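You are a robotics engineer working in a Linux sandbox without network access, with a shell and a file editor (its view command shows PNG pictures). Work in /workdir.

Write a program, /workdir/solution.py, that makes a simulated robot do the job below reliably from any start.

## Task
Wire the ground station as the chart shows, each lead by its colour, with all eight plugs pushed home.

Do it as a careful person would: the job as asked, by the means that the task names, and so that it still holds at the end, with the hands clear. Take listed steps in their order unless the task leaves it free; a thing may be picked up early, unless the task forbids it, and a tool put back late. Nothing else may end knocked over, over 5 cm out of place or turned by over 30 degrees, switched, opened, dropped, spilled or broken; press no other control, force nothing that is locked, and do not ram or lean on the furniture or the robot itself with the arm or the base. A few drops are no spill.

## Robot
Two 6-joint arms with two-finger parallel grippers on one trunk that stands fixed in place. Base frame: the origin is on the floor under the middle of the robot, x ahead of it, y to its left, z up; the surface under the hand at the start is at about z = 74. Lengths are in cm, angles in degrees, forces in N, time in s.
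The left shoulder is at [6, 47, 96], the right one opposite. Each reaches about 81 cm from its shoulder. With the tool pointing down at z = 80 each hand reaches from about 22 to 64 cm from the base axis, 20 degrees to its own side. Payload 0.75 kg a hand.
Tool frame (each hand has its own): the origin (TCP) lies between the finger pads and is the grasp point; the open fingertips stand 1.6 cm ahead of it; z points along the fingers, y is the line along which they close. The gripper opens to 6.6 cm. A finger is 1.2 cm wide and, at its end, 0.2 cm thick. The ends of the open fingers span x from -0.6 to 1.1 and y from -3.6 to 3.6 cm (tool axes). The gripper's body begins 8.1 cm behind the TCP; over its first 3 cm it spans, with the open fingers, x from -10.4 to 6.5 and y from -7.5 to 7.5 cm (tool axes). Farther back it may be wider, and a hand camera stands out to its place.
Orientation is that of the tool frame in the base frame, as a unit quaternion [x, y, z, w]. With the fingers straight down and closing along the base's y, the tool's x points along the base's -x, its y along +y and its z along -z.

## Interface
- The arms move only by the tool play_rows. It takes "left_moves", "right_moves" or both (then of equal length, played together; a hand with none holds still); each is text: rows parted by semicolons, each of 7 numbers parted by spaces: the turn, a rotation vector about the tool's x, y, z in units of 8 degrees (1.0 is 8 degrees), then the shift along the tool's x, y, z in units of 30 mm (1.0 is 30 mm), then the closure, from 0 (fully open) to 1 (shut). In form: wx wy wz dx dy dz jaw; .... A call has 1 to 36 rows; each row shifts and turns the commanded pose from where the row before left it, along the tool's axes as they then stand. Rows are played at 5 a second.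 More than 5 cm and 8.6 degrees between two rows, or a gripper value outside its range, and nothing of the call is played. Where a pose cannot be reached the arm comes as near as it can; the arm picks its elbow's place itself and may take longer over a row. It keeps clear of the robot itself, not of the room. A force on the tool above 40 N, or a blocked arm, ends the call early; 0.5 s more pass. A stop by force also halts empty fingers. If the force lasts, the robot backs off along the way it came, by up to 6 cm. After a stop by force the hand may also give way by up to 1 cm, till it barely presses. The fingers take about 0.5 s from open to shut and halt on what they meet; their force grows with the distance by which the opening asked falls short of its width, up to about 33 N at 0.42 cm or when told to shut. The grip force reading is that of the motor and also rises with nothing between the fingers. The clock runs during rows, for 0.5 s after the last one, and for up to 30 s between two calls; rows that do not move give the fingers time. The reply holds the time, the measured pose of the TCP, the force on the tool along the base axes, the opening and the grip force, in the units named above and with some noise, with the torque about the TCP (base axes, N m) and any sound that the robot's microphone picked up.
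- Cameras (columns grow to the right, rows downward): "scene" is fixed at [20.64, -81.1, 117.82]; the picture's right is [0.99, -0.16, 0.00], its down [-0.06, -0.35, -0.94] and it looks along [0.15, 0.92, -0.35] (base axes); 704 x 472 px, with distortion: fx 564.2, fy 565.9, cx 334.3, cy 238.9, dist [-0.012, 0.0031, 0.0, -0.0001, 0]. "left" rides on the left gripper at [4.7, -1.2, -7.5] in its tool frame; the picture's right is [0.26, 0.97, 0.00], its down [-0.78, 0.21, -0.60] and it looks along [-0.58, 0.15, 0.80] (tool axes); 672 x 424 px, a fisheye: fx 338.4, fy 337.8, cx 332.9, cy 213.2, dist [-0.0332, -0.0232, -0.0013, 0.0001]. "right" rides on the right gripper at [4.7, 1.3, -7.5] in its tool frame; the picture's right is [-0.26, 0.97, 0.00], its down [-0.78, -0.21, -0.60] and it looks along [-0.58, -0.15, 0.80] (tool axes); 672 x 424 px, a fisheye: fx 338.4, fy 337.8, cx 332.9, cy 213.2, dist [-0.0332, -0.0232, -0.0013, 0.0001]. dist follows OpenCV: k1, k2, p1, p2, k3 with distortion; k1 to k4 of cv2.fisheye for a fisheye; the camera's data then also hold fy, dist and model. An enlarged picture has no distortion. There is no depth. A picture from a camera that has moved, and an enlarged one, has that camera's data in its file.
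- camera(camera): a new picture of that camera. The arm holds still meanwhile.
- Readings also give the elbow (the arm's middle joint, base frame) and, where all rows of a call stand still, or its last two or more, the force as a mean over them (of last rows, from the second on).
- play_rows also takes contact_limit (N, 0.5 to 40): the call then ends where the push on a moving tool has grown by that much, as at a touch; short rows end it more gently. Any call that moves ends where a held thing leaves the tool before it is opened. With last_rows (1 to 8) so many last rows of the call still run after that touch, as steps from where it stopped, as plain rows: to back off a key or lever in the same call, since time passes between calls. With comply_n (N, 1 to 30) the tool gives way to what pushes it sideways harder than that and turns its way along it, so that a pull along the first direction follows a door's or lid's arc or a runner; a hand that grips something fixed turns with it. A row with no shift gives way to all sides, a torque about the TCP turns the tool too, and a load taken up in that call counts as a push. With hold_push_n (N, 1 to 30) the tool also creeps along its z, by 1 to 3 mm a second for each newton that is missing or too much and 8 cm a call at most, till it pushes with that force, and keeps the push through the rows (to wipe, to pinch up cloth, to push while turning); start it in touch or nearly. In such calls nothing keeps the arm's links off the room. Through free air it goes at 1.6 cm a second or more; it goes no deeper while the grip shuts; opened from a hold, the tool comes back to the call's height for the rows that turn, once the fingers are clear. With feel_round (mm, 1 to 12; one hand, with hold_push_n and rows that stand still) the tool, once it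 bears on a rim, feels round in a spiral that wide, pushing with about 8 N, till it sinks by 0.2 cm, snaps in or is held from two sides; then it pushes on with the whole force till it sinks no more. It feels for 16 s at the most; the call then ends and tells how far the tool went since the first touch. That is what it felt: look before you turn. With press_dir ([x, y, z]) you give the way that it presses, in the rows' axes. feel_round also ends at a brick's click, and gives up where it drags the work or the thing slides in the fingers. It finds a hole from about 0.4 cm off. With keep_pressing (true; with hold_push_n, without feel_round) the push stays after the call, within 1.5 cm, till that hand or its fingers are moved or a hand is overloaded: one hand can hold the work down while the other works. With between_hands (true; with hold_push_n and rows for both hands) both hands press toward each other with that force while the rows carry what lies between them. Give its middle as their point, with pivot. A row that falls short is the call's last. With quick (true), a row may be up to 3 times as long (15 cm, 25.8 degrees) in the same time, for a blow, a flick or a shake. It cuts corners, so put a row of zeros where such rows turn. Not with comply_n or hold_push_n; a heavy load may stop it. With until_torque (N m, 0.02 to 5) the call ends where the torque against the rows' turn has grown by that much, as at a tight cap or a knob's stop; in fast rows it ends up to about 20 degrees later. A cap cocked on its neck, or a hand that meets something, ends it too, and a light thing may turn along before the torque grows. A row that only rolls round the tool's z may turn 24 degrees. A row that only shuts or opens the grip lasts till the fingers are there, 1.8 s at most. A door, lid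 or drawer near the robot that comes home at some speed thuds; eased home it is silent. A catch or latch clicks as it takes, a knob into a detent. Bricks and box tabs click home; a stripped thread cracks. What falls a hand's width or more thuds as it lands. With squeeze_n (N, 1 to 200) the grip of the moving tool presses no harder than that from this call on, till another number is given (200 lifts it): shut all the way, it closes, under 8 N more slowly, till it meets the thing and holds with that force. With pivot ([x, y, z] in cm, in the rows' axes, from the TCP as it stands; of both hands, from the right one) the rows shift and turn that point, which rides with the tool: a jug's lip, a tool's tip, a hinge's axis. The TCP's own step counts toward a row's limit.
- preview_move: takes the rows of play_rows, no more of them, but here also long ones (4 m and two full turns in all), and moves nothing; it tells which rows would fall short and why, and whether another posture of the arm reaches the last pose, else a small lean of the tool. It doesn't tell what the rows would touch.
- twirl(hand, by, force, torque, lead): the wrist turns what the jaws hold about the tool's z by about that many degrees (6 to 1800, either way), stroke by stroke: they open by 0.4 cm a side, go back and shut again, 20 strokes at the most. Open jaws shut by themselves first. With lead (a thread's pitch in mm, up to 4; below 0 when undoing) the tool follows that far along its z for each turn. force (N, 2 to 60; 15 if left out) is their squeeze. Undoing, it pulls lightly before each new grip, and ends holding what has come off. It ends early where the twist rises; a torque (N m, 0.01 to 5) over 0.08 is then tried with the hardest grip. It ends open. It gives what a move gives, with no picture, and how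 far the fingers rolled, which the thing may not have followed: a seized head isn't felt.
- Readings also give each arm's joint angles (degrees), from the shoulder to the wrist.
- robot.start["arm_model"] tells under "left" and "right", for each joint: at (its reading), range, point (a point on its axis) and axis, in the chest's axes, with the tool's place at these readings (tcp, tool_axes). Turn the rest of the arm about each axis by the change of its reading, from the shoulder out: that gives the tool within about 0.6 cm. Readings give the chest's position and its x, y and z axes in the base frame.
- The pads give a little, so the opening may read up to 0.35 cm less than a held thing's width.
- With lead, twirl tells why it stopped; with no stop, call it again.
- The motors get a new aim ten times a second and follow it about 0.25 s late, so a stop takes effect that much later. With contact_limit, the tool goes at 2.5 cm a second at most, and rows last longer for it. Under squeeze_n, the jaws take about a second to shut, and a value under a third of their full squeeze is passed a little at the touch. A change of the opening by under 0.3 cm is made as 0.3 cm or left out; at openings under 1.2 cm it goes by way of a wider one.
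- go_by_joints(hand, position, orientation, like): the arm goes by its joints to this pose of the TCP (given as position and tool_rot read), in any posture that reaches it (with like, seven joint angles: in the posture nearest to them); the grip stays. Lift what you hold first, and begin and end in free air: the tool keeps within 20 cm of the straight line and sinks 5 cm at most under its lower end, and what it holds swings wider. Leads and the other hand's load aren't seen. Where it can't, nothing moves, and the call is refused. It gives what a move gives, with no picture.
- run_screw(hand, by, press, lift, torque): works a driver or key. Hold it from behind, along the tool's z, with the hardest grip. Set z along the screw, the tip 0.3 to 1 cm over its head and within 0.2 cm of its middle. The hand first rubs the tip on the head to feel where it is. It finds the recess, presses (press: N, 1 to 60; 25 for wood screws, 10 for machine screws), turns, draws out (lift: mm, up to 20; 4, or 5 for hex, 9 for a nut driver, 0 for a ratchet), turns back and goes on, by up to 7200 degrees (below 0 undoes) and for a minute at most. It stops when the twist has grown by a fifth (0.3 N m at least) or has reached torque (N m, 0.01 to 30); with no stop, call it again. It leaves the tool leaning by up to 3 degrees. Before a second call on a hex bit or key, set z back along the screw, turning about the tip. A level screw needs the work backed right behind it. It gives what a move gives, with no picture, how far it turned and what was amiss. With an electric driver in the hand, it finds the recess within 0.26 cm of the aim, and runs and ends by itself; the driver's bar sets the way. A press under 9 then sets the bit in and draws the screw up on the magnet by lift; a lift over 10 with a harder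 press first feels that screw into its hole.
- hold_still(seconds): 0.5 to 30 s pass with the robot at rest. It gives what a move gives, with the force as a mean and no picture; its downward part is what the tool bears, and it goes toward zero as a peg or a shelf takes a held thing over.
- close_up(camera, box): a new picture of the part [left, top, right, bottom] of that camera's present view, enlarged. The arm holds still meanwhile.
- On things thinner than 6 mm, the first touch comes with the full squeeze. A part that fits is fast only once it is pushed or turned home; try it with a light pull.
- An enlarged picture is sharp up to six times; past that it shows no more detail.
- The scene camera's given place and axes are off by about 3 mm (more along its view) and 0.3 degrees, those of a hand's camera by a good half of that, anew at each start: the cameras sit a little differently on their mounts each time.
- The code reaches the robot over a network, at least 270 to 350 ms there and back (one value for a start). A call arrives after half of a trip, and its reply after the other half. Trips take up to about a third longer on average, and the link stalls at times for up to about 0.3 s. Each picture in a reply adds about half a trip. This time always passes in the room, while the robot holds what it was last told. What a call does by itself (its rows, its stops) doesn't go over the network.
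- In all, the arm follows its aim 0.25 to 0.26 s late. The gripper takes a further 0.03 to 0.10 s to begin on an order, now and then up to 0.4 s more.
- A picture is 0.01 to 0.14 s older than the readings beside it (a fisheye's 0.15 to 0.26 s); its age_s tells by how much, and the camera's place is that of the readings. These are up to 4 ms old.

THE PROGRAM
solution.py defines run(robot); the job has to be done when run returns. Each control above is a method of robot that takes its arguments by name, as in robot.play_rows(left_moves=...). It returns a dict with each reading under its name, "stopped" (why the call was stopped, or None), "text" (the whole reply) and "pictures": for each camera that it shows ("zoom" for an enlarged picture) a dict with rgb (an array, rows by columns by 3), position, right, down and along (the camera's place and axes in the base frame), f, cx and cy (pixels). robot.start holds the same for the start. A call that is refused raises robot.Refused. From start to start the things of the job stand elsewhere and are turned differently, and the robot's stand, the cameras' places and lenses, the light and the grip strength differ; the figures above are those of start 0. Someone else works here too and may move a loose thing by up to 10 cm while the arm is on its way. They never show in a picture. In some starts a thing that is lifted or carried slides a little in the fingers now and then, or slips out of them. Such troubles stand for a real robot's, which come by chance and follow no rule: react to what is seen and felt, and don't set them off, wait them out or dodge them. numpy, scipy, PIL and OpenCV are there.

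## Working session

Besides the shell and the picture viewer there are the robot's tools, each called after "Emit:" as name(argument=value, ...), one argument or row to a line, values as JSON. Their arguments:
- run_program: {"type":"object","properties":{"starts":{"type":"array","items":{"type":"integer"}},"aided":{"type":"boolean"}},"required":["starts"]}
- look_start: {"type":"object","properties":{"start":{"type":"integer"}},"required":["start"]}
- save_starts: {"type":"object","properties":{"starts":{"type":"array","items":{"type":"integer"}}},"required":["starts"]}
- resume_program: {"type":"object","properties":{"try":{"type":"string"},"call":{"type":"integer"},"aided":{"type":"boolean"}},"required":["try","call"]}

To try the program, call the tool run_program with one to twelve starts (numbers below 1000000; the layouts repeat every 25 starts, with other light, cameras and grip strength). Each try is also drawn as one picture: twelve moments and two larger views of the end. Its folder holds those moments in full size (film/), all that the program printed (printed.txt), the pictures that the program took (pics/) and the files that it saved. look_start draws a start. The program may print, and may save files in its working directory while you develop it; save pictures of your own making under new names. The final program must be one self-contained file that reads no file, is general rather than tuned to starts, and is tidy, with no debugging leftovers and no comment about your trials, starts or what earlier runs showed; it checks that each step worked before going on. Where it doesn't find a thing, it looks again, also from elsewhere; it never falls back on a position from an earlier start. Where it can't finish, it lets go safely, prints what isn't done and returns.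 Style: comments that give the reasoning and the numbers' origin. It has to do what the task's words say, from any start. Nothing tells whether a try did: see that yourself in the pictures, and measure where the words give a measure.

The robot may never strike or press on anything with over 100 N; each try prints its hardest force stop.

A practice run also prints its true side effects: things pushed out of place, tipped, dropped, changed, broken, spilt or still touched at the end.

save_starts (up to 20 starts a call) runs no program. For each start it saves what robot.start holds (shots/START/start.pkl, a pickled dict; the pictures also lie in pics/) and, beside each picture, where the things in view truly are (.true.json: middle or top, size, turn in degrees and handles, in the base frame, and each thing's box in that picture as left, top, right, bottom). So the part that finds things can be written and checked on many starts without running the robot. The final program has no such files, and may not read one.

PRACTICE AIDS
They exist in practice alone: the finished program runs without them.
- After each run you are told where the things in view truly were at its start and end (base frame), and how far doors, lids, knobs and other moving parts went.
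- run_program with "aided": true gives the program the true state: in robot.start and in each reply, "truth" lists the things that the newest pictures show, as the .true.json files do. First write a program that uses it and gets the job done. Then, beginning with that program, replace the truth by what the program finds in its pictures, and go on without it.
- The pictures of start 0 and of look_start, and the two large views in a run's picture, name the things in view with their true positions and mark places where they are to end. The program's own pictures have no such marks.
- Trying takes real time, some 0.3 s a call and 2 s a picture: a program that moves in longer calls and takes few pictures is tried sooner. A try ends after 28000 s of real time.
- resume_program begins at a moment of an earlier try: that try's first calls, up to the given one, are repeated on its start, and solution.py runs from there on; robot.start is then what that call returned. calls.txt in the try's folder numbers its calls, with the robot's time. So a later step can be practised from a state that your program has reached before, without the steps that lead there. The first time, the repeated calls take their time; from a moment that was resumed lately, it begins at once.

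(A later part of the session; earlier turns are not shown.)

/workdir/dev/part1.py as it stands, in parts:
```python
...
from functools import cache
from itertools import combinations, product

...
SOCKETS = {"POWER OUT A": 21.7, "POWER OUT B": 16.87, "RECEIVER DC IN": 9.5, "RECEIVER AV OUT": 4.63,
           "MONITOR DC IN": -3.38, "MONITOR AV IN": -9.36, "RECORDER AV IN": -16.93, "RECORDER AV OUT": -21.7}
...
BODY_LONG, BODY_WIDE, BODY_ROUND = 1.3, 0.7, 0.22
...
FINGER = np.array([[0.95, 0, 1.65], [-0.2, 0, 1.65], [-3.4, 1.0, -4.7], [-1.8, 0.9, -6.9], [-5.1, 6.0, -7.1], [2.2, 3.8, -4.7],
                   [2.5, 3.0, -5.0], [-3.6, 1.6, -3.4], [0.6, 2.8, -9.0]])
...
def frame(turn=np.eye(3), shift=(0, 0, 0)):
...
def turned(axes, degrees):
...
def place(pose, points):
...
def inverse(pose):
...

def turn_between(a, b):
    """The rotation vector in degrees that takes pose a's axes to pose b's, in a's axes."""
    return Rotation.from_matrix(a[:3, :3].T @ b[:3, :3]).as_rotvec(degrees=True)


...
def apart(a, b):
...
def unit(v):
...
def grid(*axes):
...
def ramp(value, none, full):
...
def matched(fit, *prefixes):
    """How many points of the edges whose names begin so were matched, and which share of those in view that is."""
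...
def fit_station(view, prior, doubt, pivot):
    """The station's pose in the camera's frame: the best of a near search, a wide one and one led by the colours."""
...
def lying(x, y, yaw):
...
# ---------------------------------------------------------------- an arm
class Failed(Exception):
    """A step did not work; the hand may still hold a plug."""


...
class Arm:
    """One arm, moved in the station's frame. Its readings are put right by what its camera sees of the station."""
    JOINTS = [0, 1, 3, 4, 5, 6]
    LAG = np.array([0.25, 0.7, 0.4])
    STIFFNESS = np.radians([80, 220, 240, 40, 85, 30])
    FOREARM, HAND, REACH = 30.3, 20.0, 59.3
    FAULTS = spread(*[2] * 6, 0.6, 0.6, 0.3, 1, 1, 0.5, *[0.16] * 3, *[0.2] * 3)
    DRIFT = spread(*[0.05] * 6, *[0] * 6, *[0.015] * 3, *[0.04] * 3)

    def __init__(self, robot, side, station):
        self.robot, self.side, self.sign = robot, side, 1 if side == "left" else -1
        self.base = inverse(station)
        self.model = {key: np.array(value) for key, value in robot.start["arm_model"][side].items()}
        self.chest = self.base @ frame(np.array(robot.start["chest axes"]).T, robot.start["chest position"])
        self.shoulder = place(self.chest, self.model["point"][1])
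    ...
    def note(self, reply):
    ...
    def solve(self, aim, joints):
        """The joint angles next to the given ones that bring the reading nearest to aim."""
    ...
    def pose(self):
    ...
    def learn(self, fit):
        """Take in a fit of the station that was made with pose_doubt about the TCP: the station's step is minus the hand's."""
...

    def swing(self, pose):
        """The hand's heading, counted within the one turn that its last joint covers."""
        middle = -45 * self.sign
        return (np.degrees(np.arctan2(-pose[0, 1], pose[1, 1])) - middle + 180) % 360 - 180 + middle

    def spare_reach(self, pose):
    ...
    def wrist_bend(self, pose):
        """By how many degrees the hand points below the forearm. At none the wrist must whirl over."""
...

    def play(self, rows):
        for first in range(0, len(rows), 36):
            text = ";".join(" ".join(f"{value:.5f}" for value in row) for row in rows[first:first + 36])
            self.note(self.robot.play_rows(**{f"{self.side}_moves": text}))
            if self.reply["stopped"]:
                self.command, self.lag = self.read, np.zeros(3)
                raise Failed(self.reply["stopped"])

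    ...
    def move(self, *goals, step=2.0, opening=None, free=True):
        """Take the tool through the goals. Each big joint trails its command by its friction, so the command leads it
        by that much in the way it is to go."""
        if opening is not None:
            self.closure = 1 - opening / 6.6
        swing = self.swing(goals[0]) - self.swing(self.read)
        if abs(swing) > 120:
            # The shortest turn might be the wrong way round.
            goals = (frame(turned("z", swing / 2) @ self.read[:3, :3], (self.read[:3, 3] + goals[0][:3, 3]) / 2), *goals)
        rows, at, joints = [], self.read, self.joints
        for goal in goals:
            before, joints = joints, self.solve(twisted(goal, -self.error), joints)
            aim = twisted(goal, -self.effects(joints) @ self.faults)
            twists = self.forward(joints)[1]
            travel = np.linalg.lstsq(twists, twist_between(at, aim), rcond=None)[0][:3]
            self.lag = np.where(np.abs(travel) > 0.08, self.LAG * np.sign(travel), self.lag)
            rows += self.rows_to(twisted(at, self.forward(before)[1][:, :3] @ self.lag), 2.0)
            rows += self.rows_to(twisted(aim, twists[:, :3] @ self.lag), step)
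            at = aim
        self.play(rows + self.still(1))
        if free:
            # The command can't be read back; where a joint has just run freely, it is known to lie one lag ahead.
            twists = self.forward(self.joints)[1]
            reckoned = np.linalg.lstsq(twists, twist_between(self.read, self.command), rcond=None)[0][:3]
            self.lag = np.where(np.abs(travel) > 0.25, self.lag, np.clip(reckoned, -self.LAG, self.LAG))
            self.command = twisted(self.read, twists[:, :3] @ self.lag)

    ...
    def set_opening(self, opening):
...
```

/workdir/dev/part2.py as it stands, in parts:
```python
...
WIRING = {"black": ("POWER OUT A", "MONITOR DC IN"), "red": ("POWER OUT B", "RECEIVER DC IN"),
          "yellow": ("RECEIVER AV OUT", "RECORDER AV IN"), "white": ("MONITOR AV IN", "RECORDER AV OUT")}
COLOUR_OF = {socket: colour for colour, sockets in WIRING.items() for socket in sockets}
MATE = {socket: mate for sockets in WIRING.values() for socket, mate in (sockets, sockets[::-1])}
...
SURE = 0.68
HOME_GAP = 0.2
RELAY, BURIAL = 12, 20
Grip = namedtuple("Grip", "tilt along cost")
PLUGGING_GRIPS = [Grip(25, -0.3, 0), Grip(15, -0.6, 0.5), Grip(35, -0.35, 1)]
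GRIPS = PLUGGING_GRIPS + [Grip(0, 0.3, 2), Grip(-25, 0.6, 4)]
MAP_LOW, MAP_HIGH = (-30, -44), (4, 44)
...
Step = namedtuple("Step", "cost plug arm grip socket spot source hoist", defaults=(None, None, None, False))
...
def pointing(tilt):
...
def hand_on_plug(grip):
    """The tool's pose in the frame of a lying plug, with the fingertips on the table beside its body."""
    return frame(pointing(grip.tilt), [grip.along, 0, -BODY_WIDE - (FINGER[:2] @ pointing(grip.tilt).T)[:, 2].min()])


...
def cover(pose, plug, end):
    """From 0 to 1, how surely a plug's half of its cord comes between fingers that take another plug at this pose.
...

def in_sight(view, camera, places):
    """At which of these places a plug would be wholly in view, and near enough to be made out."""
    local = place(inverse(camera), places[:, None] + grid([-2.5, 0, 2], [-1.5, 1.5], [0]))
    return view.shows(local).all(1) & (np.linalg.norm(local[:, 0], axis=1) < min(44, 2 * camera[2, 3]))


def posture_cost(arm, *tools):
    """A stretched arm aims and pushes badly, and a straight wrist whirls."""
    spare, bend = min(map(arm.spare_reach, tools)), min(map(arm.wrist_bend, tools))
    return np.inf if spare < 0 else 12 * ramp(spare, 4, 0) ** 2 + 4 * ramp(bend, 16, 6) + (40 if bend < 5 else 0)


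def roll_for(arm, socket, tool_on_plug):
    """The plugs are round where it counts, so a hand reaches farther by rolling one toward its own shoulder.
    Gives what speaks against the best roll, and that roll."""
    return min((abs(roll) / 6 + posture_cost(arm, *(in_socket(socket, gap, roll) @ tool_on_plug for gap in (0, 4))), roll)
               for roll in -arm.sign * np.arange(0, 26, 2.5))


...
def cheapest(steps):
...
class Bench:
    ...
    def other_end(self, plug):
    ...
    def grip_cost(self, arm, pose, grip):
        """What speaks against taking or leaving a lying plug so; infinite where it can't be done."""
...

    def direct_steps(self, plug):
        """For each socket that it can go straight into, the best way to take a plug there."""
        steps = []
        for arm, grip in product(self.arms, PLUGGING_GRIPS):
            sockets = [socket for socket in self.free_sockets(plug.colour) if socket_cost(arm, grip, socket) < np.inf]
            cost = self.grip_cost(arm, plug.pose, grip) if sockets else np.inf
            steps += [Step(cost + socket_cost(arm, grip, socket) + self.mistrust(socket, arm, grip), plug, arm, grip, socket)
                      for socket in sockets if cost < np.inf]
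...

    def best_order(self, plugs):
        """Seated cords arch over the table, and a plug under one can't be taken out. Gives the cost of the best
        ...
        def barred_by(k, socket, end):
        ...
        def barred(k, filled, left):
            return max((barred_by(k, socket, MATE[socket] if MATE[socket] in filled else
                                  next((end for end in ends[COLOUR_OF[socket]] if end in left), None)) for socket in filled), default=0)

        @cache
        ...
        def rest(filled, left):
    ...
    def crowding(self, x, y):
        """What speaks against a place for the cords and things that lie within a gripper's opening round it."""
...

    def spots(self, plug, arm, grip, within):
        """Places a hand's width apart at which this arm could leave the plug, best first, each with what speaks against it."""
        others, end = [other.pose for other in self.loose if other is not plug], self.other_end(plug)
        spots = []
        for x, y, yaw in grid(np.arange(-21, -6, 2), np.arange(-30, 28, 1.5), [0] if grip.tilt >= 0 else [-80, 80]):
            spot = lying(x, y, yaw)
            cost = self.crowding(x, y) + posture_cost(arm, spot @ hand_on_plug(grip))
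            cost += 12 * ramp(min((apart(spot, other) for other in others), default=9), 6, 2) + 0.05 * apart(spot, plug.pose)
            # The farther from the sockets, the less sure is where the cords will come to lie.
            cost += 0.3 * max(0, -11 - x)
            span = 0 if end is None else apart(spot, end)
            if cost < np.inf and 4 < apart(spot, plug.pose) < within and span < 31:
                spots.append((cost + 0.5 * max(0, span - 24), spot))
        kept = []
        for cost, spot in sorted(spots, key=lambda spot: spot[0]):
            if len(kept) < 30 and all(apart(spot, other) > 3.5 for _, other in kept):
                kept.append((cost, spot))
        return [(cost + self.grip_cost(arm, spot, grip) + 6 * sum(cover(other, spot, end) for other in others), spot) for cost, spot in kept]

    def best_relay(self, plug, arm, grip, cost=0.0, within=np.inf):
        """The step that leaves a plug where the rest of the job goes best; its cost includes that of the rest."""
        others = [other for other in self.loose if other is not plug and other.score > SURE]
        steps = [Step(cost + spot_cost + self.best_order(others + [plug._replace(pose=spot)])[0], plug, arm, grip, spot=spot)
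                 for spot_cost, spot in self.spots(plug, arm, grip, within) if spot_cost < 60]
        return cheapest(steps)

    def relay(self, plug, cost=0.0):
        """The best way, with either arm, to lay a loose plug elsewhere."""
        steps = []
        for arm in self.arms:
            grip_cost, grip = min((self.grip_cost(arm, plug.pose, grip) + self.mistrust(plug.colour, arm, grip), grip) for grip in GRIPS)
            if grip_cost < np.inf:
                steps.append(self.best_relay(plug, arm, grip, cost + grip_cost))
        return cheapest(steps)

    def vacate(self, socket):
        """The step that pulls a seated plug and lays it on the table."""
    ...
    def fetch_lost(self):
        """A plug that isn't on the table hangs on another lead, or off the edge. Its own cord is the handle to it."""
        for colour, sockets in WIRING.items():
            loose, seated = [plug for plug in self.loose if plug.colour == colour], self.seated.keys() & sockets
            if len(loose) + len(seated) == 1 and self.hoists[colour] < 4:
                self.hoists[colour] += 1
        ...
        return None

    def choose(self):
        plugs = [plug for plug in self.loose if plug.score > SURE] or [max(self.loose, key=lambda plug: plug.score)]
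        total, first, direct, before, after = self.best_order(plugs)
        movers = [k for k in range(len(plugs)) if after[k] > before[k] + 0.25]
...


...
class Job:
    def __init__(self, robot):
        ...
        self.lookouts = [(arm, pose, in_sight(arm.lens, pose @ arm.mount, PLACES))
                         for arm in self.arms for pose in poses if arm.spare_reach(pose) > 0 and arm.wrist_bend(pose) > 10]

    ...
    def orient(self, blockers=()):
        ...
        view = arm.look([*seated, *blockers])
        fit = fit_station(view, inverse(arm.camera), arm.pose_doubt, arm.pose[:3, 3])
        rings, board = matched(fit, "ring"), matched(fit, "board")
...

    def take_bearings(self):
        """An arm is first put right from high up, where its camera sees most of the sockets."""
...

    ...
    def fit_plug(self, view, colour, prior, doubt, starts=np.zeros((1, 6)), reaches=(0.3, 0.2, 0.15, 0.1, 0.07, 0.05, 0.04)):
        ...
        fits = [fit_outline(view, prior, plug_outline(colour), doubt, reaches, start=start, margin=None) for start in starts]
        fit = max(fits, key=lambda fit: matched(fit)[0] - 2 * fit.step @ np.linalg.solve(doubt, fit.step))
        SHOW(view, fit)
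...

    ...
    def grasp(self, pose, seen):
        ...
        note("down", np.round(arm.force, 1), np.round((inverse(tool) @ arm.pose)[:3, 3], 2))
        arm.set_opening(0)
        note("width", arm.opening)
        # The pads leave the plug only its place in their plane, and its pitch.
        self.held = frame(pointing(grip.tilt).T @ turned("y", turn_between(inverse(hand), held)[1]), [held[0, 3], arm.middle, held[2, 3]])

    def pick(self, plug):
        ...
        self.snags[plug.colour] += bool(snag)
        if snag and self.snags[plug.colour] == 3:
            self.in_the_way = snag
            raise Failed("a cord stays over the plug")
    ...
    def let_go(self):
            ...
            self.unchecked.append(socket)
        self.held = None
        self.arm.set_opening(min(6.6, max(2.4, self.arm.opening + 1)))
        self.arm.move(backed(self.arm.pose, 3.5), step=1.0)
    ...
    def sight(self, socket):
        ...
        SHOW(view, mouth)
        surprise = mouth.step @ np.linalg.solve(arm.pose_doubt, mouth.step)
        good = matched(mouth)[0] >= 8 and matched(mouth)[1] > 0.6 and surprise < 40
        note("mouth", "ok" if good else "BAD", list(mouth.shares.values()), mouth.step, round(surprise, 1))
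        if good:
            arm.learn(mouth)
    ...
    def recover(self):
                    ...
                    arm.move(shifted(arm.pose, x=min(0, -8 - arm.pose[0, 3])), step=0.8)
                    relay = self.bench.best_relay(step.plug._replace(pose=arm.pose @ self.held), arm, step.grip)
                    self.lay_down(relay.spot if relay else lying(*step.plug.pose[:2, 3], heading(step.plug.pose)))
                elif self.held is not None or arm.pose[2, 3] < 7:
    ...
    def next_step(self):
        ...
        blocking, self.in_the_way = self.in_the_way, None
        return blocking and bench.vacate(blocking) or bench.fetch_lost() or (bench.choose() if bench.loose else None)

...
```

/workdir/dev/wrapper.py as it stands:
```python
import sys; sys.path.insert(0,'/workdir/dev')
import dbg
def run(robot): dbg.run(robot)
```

```bash
cd /workdir; python - <<'EOF'
def sub(p,a,b):
    assert p.count(a)==1,(p.count(a),a);return p.replace(a,b)
p=open('dev/part1.py').read()
old=p[p.index('    def swing(self, pose):'):p.index('    def play(self, rows):')]
new='''    def posture(self, pose):
        """How the arm would stand with its tool at this pose."""
        to_wrist = place(pose, [0, 0, -self.HAND]) - self.shoulder
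        distance = np.linalg.norm(to_wrist)
        slope = np.arccos(min(1, distance / 2 / self.FOREARM)) - np.arcsin(to_wrist[2] / distance)
        below_forearm = np.array([*-np.sin(slope) * unit(to_wrist[:2]), -np.cos(slope)])
        bearing, hand = np.degrees(np.arctan2([to_wrist[1], -pose[0, 1]], [to_wrist[0], pose[1, 1]]))
        ahead = (place(pose, [0, 0, -8]) - self.chest[:3, 3]) @ self.chest[:3, 0]
        return Posture(self.REACH - distance, ahead - self.STAND if pose[2, 3] < 12 else np.inf,
                       np.degrees(np.arcsin(below_forearm @ pose[:3, 2])), bearing, (hand - bearing + 180) % 360 - 180)

'''
p=p.replace(old,new)
p=sub(p,'''    FOREARM, HAND, REACH = 30.3, 20.0, 59.3
''','''    FOREARM, HAND, REACH, STAND = 30.3, 20.0, 59.3, 25.0
''')
p=sub(p,'''class Failed(Exception):''','''Posture = namedtuple("Posture", "spare room bend bearing roll")


class Failed(Exception):''')
p=sub(p,'''        swing = self.swing(goals[0]) - self.swing(self.read)
''','''        now, then = self.posture(self.read), self.posture(goals[0])
        swing = then.bearing + then.roll - now.bearing - now.roll
''')
p=sub(p,'''        if free:
            # The command''','''        if free or apart(self.read, at) > 1.5:
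            # The command''')
open('dev/part1.py','w').write(p)

p=open('dev/part2.py').read()
p=sub(p,'''Grip = namedtuple("Grip", "tilt along cost")''','''Grip = namedtuple("Grip", "tilt along cost turn", defaults=(0,))''')
p=sub(p,'''[Grip(0, 0.3, 2), Grip(-25, 0.6, 4)]''','''[Grip(0, 0.3, 2), Grip(-25, 0.6, 4), Grip(0, -0.3, 5, 180)]''')
p=sub(p,'''    return frame(pointing(grip.tilt), [grip.along, 0, -BODY_WIDE - (FINGER[:2] @ pointing(grip.tilt).T)[:, 2].min()])''',
'''    axes = turned("z", grip.turn) @ pointing(grip.tilt)
    return frame(axes, [grip.along, 0, -BODY_WIDE - (FINGER[:2] @ axes.T)[:, 2].min()])''')
p=sub(p,'''frame(pointing(grip.tilt).T @ turned("y"''','''frame(hand[:3, :3].T @ turned("y"''')
old=p[p.index('def posture_cost('):p.index('def roll_for(')]
new='''def posture_cost(arm, *tools):
    """A stretched arm aims and pushes badly, a straight wrist whirls, and the last joint ends at 175 degrees."""
    postures = [arm.posture(tool) for tool in tools]
    (spare, room, bend, *_), roll = np.min(postures, 0), max(abs(posture.roll) for posture in postures)
    if spare < 0 or room < 0 or roll > 165:
        return np.inf
    return 12 * ramp(spare, 4, 0) ** 2 + 4 * ramp(room, 2, 0) + 4 * ramp(bend, 16, 6) + (40 if bend < 5 else 0)


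'''
p=p.replace(old,new)
p=sub(p,'''if arm.spare_reach(pose) > 0 and arm.wrist_bend(pose) > 10]''','''if arm.posture(pose).spare > 0 and arm.posture(pose).bend > 10]''')
p=sub(p,'''RELAY, BURIAL = 12, 20
''','''RELAY, BURIAL = 12, 20
TAUT = frozenset(WIRING["black"])
''')
p=sub(p,'''            return max((barred_by(k, socket, MATE[socket] if MATE[socket] in filled else
                                  next((end for end in ends[COLOUR_OF[socket]] if end in left), None)) for socket in filled), default=0)
''','''            return (TAUT <= filled) * under_taut_cord(plugs[k].pose) + sum(
                barred_by(k, socket, MATE[socket] if MATE[socket] in filled else
                          next((end for end in ends[COLOUR_OF[socket]] if end in left), None)) for socket in filled)
''')
p=sub(p,'''def in_sight(''','''def under_taut_cord(pose):
    """What is added to that where the lead with the widest span is in at both ends. Its cord then runs low, and has
    no slack to give when it is caught; it also sweeps over the table on its way there."""
    low, high = sorted(SOCKETS[socket] for socket in TAUT)
    return (low - 5 < pose[1, 3] < high + 5) * (0.15 + 0.25 * ramp(pose[0, 3], -9, -13))


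def in_sight(''')
p=sub(p,'''            span = 0 if end is None else apart(spot, end)
''','''            span = 0 if end is None else apart(spot, end)
            cost += 4 * (end is not None and (plug.pose[1, 3] - end[1, 3]) * (y - end[1, 3]) < 0)
''')
p=sub(p,'''    def direct_steps(self, plug):''','''    def within_reach(self):
        return [plug for plug in self.loose if any(self.grip_cost(arm, plug.pose, grip) < np.inf for grip, arm in product(GRIPS, self.arms))]

    def direct_steps(self, plug):''')
p=sub(p,'''        """A plug that isn't on the table hangs on another lead, or off the edge. Its own cord is the handle to it."""
        for colour, sockets in WIRING.items():
            loose, seated = [plug for plug in self.loose if''','''        """A plug that isn't within reach on the table lies or hangs elsewhere. Its own cord is the handle to it."""
        for colour, sockets in WIRING.items():
            loose, seated = [plug for plug in self.within_reach() if''')
p=sub(p,'''        plugs = [plug for plug in self.loose if plug.score > SURE] or [max(self.loose, key=lambda plug: plug.score)]
''','''        plugs = self.within_reach()
        if not plugs:
            return None
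        plugs = [plug for plug in plugs if plug.score > SURE] or [max(plugs, key=lambda plug: plug.score)]
''')
p=sub(p,'''or (bench.choose() if bench.loose else None)''','''or bench.choose()''')
old=p[p.index('        fit = fit_station(view, inverse(arm.camera), arm.pose_doubt, arm.pose[:3, 3])'):p.index('    def take_bearings(')]
new='''        doubt = arm.doubt
        # A poor match may mean that the arm is farther off than was thought.
        for more_doubt, share in ((0, 0.75), (arm.FAULTS / 8, 0.6)):
            arm.doubt = doubt + more_doubt
            fit = fit_station(view, inverse(arm.camera), arm.pose_doubt, arm.pose[:3, 3])
            rings, board = matched(fit, "ring"), matched(fit, "board")
            note("orient", share, np.round([*rings, *board], 2), fit.step, round(surprise(fit.step, arm.pose_doubt), 1), "sd", np.sqrt(np.diag(fit.doubt)))
            if rings[0] >= 12 and rings[1] > share and board[0] >= 12 and surprise(fit.step, arm.pose_doubt) < 25:
                arm.learn(fit)
                return view
        note("orient BAD")
        arm.doubt = doubt
        return view

'''
p=p.replace(old,new)
p=sub(p,'''2 * fit.step @ np.linalg.solve(doubt, fit.step))''','''2 * surprise(fit.step, doubt))''')
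p=sub(p,'''        surprise = mouth.step @ np.linalg.solve(arm.pose_doubt, mouth.step)
        good = matched(mouth)[0] >= 8 and matched(mouth)[1] > 0.6 and surprise < 40
        note("mouth", "ok" if good else "BAD", list(mouth.shares.values()), mouth.step, round(surprise, 1))
''','''        good = matched(mouth)[0] >= 8 and matched(mouth)[1] > 0.6 and surprise(mouth.step, arm.pose_doubt) < 40
        note("mouth", "ok" if good else "BAD", list(mouth.shares.values()), mouth.step)
''')
p=sub(p,'''        if snag and self.snags[plug.colour] == 3:
''','''        if snag and (self.snags[plug.colour] == 3 or snag in TAUT and TAUT <= bench.seated.keys()):
''')
p=sub(p,'''        arm.set_opening(0)
        note("width"''','''        if apart(arm.pose, tool) > 1.2:
            self.held = None
            raise Failed("the hand does not get to the plug")
        arm.set_opening(0)
        note("width"''').replace('''            self.held = None
            raise Failed("the hand does not get''','''            raise Failed("the hand does not get''')
p=sub(p,'''                    relay = self.bench.best_relay(step.plug._replace(pose=arm.pose @ self.held), arm, step.grip)
''','''                    # Back where it came from, the cord lies as it did.
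                    relay = (step.source or self.misses > 1) and self.bench.best_relay(step.plug._replace(pose=arm.pose @ self.held), arm, step.grip)
''')
open('dev/part2.py','w').write(p)
p=open('dev/part1.py').read()
p=sub(p,'''def turn_between(''','''def surprise(step, doubt):
    """The squared length of a step in standard deviations; over six axes it is 6 on average."""
    return step @ np.linalg.solve(doubt, step)


def turn_between(''')
open('dev/part1.py','w').write(p)
EOF
python dev/t_plan.py 0 1 2 3 4 5 6 7 8 9 10 11 12 > /tmp/a.txt & python dev/t_plan.py 13 14 15 16 17 18 19 20 21 22 23 24 > /tmp/b.txt; wait; cat /tmp/a.txt /tmp/b.txt
```

```text
0 r9L>17 r2R>10 y-5R>5 [w-16R>-7,-6] y-12R>-17 w-23R>-22 w-6R>-9 b23L>22 [b31L>-17,6] b6R!0.1>-3 2.7
1 [b15L>-13,-4] r7L>17 r1L>10 y-4L>5 b-4R>-3 b22L>22 [w-20R>-11,-22] y-11R>-17 w-22R>-9 w-26R>-22 7.6
2 [b17L>-19,4] r9L>17 r3L>10 w-19R>-22 y-9R>-17 w-12R>-9 y-2R>5 b23L>22 b4R>-3 7.8
3 b20L>22 [b14L>-17,6] r9L>17 r2R>10 y-11R>5 w-16R>-9 y-4R>-17 w-23R>-22 b6R!0.1>-3 13.9
4 [b20L>-15,6] r9L>17 r2L>10 y-11R>5 w-18R>-9 y-4R>-17 w-24R>-22 b26L>22 b6R!0.2>-3 11.3
5 w-13R>-9 w-19R>-22 y1R>-17 [y9R>-13,-4] b14L>-3(12) r11L>17 r4L>10 y-4R>5 b21L>22 3.2
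6 w-16R>-9 w-23R>-22 y1R>-17 y8L>5 b15L>-3(11) r13L>10 r21L>17 b21L!0.1>22 0.7
7 [b15L>-21,21] r10R>17(4) r5R>10 y-10R>5 [y-4R>-7,-2] w-15R>-9 w-21R>-22 y-2R>-17 b21R>-3 b21L>22 13.0
8 [w-18R>-15,-21] y-1R>-17 b20L>-3(6) r10L>17 r3R>10 y-8R>5 b26L>22 w-21R>-9 w-25R>-22 6.8
9 b16L>22 r13L>17 [b9R>-7,0] r5R>10 y-5R>-17 b0R>-3 y-12R>5 w-20R>-9 w-26R>-22 4.7
10 [b18L>-17,6] r10L>17 r3L>10 y-10R>5 w-16R>-9 y-3R>-17 w-23R>-22 b25L>22 b6R!0.1>-3 10.4
11 [b17L>-11,22] r12L>17 r6L>10 y-8R>5 w-15R>-9(36) w-20R>-22 y-1R>-17 b22L>-3(10) b24L>22 7.2
12 r7L>10 y-10R>5 w-19R>-9 y-3R>-17 w-26R>-22 b19L>-3(10) r14L!0.1>17 b26L>22 0.7
13 [b19L>-17,4] r11L>17 r4R>10 y-9R>5 w-18R>-9 y-2R>-17 w-24R>-22 b25L>22 b4R>-3 12.9
14 [r10L>-17,20] r5R>10(6) y-8R>5 w-15R>-9 y-2R>-17 w-22R>-22 b16R>-3 r20L>17 b23L>22 12.5
15 r10L>17 b21L>22 r3R>10(4) y-6R>5 b27L>-3(15) w-20R>-22 y-13R>-17 w-27R>-9 1.3
16 [b16L>-17,6] r9L>17 r2L>10 y-11R>5 w-17R>-9 y-4R>-17 w-24R>-22 b22L>22 b6R!0.1>-3 13.1
17 [b18L>-17,6] r12L>17 r5L>10 y-9R>5 w-19R>-9 y-2R>-17 w-26R>-22 b26L>22 b6R!0.1>-3 9.4
18 b16L>22 [b9R>-19,4] r9R>17(4) r3R>10(4) w-20R>-22 y-9R>5 w-12R>-9 y-2R!0.1>-17 b4R>-3 11.5
19 [b18L>-19,4] r12L>17 r5R>10 y-11R>5 w-17R>-9 y-4R>-17 w-23R>-22 b24L>22 b4R>-3 13.4
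20 [r1L>-7,26] y-12R>5 w-17R>-9 y-5R>-17 w-23R>-22 b14L>-3(9) r8L>10 r26L>17 b21L>22 11.1
21 r7L>10 [y-7R>-13,-2] w-14R>-9 w-21R>-22 y-0R>5 y-2R>-17 b18L>-3(7) r13L!0.2>17 b25L>22 6.2
22 [r9R>-11,15] w-17R>-9 w-23R>-22 r2R>10 y1R>-17 y5R>5 b18R>-3 r15L>17 b24L>22 8.3
23 r14L>17 r7L>10 y-10R>5 w-17R>-9 y-3R>-17 w-24R>-22 b21L>22 [b29L>-17,4] b4R>-3 0.8
24 [b15L>-19,4] r9L>17 r3L>10 y-12R>5 w-17R>-9 y-5R!0.2>-17 w-23R>-22 b22L>22 b4R>-3 18.3
```

```bash
cd /workdir; python - <<'EOF'
def sub(p,a,b):
    assert p.count(a)==1,(p.count(a),a);return p.replace(a,b)
p=open('dev/part2.py').read()
old=p[p.index('    def spots(self'):p.index('    def relay(self')]
new='''    def spots(self, plug, arm, grip, within):
        """The places at which this arm could leave the plug, best first, each with what speaks against it."""
        others, end = [other for other in self.loose if other is not plug], self.other_end(plug)
        spots = []
        for x, y, yaw in grid(np.arange(-21, -6, 2), np.arange(-30, 30, 1.5), [0] if grip.tilt >= 0 else [-80, 80]):
            spot = lying(x, y, yaw)
            cost = self.crowding(x, y) + posture_cost(arm, spot @ hand_on_plug(grip))
            cost += 12 * ramp(min((apart(spot, other.pose) for other in others), default=9), 6, 2) + 0.05 * apart(spot, plug.pose)
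            # The farther from the sockets, the less sure is where the cords will come to lie.
            cost += 0.3 * max(0, -11 - x)
            # A cord that is laid across another is dragged along when that one is spread out to its sockets.
            cost += sum(SPAN[other.colour] / 4 for other in others if (plug.pose[1, 3] - other.pose[1, 3]) * (y - other.pose[1, 3]) < 0)
            span = 0 if end is None else apart(spot, end)
            if cost < np.inf and 4 < apart(spot, plug.pose) < within and span < 31:
                spots.append((cost + 0.5 * max(0, span - 24), spot))
        return sorted(spots, key=lambda spot: spot[0])

    def best_relay(self, plug, arm, grip, cost=0.0, within=np.inf):
        """The step that leaves a plug where the rest of the job goes best; its cost includes that of the rest."""
        others, end = [other for other in self.loose if other is not plug and other.score > SURE], self.other_end(plug)

        def step_to(spot_cost, spot):
            spot_cost += self.grip_cost(arm, spot, grip) + 6 * sum(cover(other.pose, spot, end) for other in others)
            if spot_cost < 60:
                return Step(cost + spot_cost + self.best_order(others + [plug._replace(pose=spot)])[0], plug, arm, grip, spot=spot)
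            return None

        # First places a hand's width apart are weighed, then all round the best of them.
        spots, coarse = self.spots(plug, arm, grip, within), []
        for spot_cost, spot in spots:
            if len(coarse) < 30 and all(apart(spot, other) > 3.5 for _, other in coarse):
                coarse.append((spot_cost, spot))
        best = cheapest(starmap(step_to, coarse))
        return best and cheapest(step_to(spot_cost, spot) for spot_cost, spot in spots if apart(spot, best.spot) < 3.5)

'''
p=p.replace(old,new)
p=sub(p,'''TAUT = frozenset(WIRING["black"])
''','''SPAN = {colour: abs(SOCKETS[a] - SOCKETS[b]) for colour, (a, b) in WIRING.items()}
TAUT = frozenset(WIRING[max(SPAN, key=SPAN.get)])
''')
open('dev/part2.py','w').write(p)
p=open('dev/part1.py').read()
p=sub(p,'combinations, product','combinations, product, starmap')
open('dev/part1.py','w').write(p)
EOF
python dev/t_plan.py 0 1 2 3 4 5 6 7 8 9 10 11 12 > /tmp/a.txt & python dev/t_plan.py 13 14 15 16 17 18 19 20 21 22 23 24 > /tmp/b.txt; wait; cat /tmp/a.txt /tmp/b.txt
```

```text
0 r9L>17 r2R>10 y-5R>5 [y-12R>-7,-4] w-16R>-9 w-23R>-22 y-4R>-17 b23L>22 [b31L>-17,4] b4R>-3 3.0
1 [b15L>-13,21] r7L>17 r1L>10 y-11R>5 w-20R>-9 y-4R>-17 w-26R>-22 b21L>-3 b22L>22 8.3
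2 [b17L>-17,4] r9L>17 r3L>10 w-19R>-22 y-9R>-17 w-12R>-9 y-2R>5 b23L>22 b4R>-3 9.7
3 b20L>22 [b14L>-17,4] r9L>17 r2R>10 w-23R>-22 y-11R>5 w-16R>-9 y-4R>-17 b4R>-3 17.0
4 [b20L>-15,6] r9L>17 r2L>10 y-11R>5 w-18R>-9 y-4R>-17 w-24R>-22 b26L>22 b6R!0.2>-3 15.6
5 w-13R>-9 w-19R>-22 y1R>-17 [y9R>-13,-4] b14L>-3(12) r11L>17 r4L>10 y-4R>5 b21L>22 4.7
6 w-16R>-9 w-23R>-22 y1R>-17 y8L>5 b15L>-3(11) r13L>10 r21L>17 b21L!0.1>22 0.7
7 [b15L>-21,21] r10R>17(4) r5R>10 y-10R>5 [y-4R>-7,-2] w-15R>-9 w-21R>-22 y-2R>-17 b21R>-3 b21L>22 18.0
8 [w-18R>-13,-20] y-1R>-17 b20L>-3(6) r10L>17 r3R>10 y-8R>5 b26L>22 w-20R>-9 w-25R>-22 15.9
9 b16L>22 r13L>17 [b9R>-7,-2] r5R>10 y-5R>5 b-2R>-3 y-12R>-17 w-20R>-9 w-26R>-22 4.3
10 [b18L>-17,4] r10L>17 r3L>10 y-10R>5 w-16R>-9 w-23R>-22 y-3R>-17 b25L>22 b4R>-3 14.7
11 [b17L>-17,4] r12L>17 r6L>10 y-8R>5 w-15R>-9(36) w-20R>-22 y-1R>-17 b24L>22 b4R>-3 14.4
12 r7L>10 y-10R>5 w-19R>-9 y-3R>-17 w-26R>-22 b19L>-3(10) r14L!0.1>17 b26L>22 0.7
13 [b19L>-9,24] r11L>17 r4R>10 y-9R>5 w-18R>-9 y-2R>-17 w-24R>-22 [b24L>-15,6] b25L>22 b6R!0.2>-3 12.4
14 [b16L>-17,4] r10L>17 r5R>10(6) y-8R>5 w-15R>-9 w-22R>-22 y-2R>-17 b23L>22 b4R>-3 37.1
15 r10L>17 b21L>22 r3R>10(4) y-6R>5 [b27L>-17,4] w-20R>-22 y-13R>-17 w-27R>-9 b4R>-3 1.5
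16 [b16L>-17,4] r9L>17 r2L>10 y-11R>5 w-17R>-9 w-24R>-22 y-4R>-17 b22L>22 b4R>-3 18.6
17 [b18L>-15,6] r12L>17 r5L>10 y-9R>5 w-19R>-9 y-2R>-17 w-26R>-22 b26L>22 b6R!0.2>-3 14.2
18 b16L>22 [b9R>-17,4] r9R>17(4) r3R>10(4) w-20R>-22 y-9R>5 w-12R>-9 y-2R!0.1>-17 b4R>-3 14.8
19 [b18L>-17,6] r12L>17 r5R>10 y-11R>5 w-17R>-9 y-4R>-17 w-23R>-22 b24L>22 b6R!0.1>-3 19.0
20 [r1L>-17,12] y-12R>5 w-17R>-9 y-5R>-17 w-23R>-22 b14L>-3(9) r12L>17 r8L>10 b21L>22 15.7
21 r7L>10 [y-7R>-13,-4] w-14R>-9 w-21R>-22 y-0R>5 y-4R>-17 b18L>-3(7) r13L!0.2>17 b25L>22 9.2
22 [r9R>-11,15] w-17R>-9 w-23R>-22 r2R>10 y1R>-17 y5R>5 b18R>-3 r15L>17 b24L>22 12.5
23 r14L>17 r7L>10 y-10R>5 w-17R>-9 y-3R>-17 w-24R>-22 b21L>22 [b29L>-17,4] b4R>-3 0.8
24 [b15L>-15,10] r3L>17 y-12R>5 w-17R>-9 y-5R!0.2>-17 w-23R>-22 b10R>-3 r9L>10 b22L>22 30.2
```

```bash
cd /workdir; cp dev/wrapper.py solution.py; python dev/mock.py 1 0 3 & python dev/mock.py 3 0.07 25; wait; cp dev/part1.py dev/part1_v7.py; cp dev/part2.py dev/part2_v7.py
```

```text
[199] ===== black [-15.   6.] right 15 MONITOR DC IN
[225] ===== black [-6.95 21.55] left 15 POWER OUT A
[276] END 8
[3] ===== black [-10.69  20.41] left 15 POWER OUT A
[33] ===== black [-14.57  14.39] left 25 [-11.  27.]
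[47] ===== red [-6.65  8.52] left 25 POWER OUT B
[75] ===== red [-4.42  1.73] right 25 RECEIVER DC IN
[119] ===== red RECEIVER DC IN right 25 RECEIVER DC IN
[148] ===== yellow [ -5.56 -10.87] right 25 RECEIVER AV OUT
[186] ===== black POWER OUT A left 15 [-15.  21.]
[191] FAILED mock stop
[209] ===== white [-11.74 -16.  ] right 25 MONITOR AV IN
[239] ===== yellow [-6.29 -3.68] right 25 RECORDER AV IN
[270] ===== black [-11.  27.] left 25 MONITOR DC IN
[307] ===== yellow RECEIVER AV OUT right 25 RECEIVER AV OUT
[349] ===== black [-10.69  20.41] left 25 MONITOR DC IN
[376] ===== white [-13.51 -23.01] right 15 RECORDER AV OUT
[426] END 8
```

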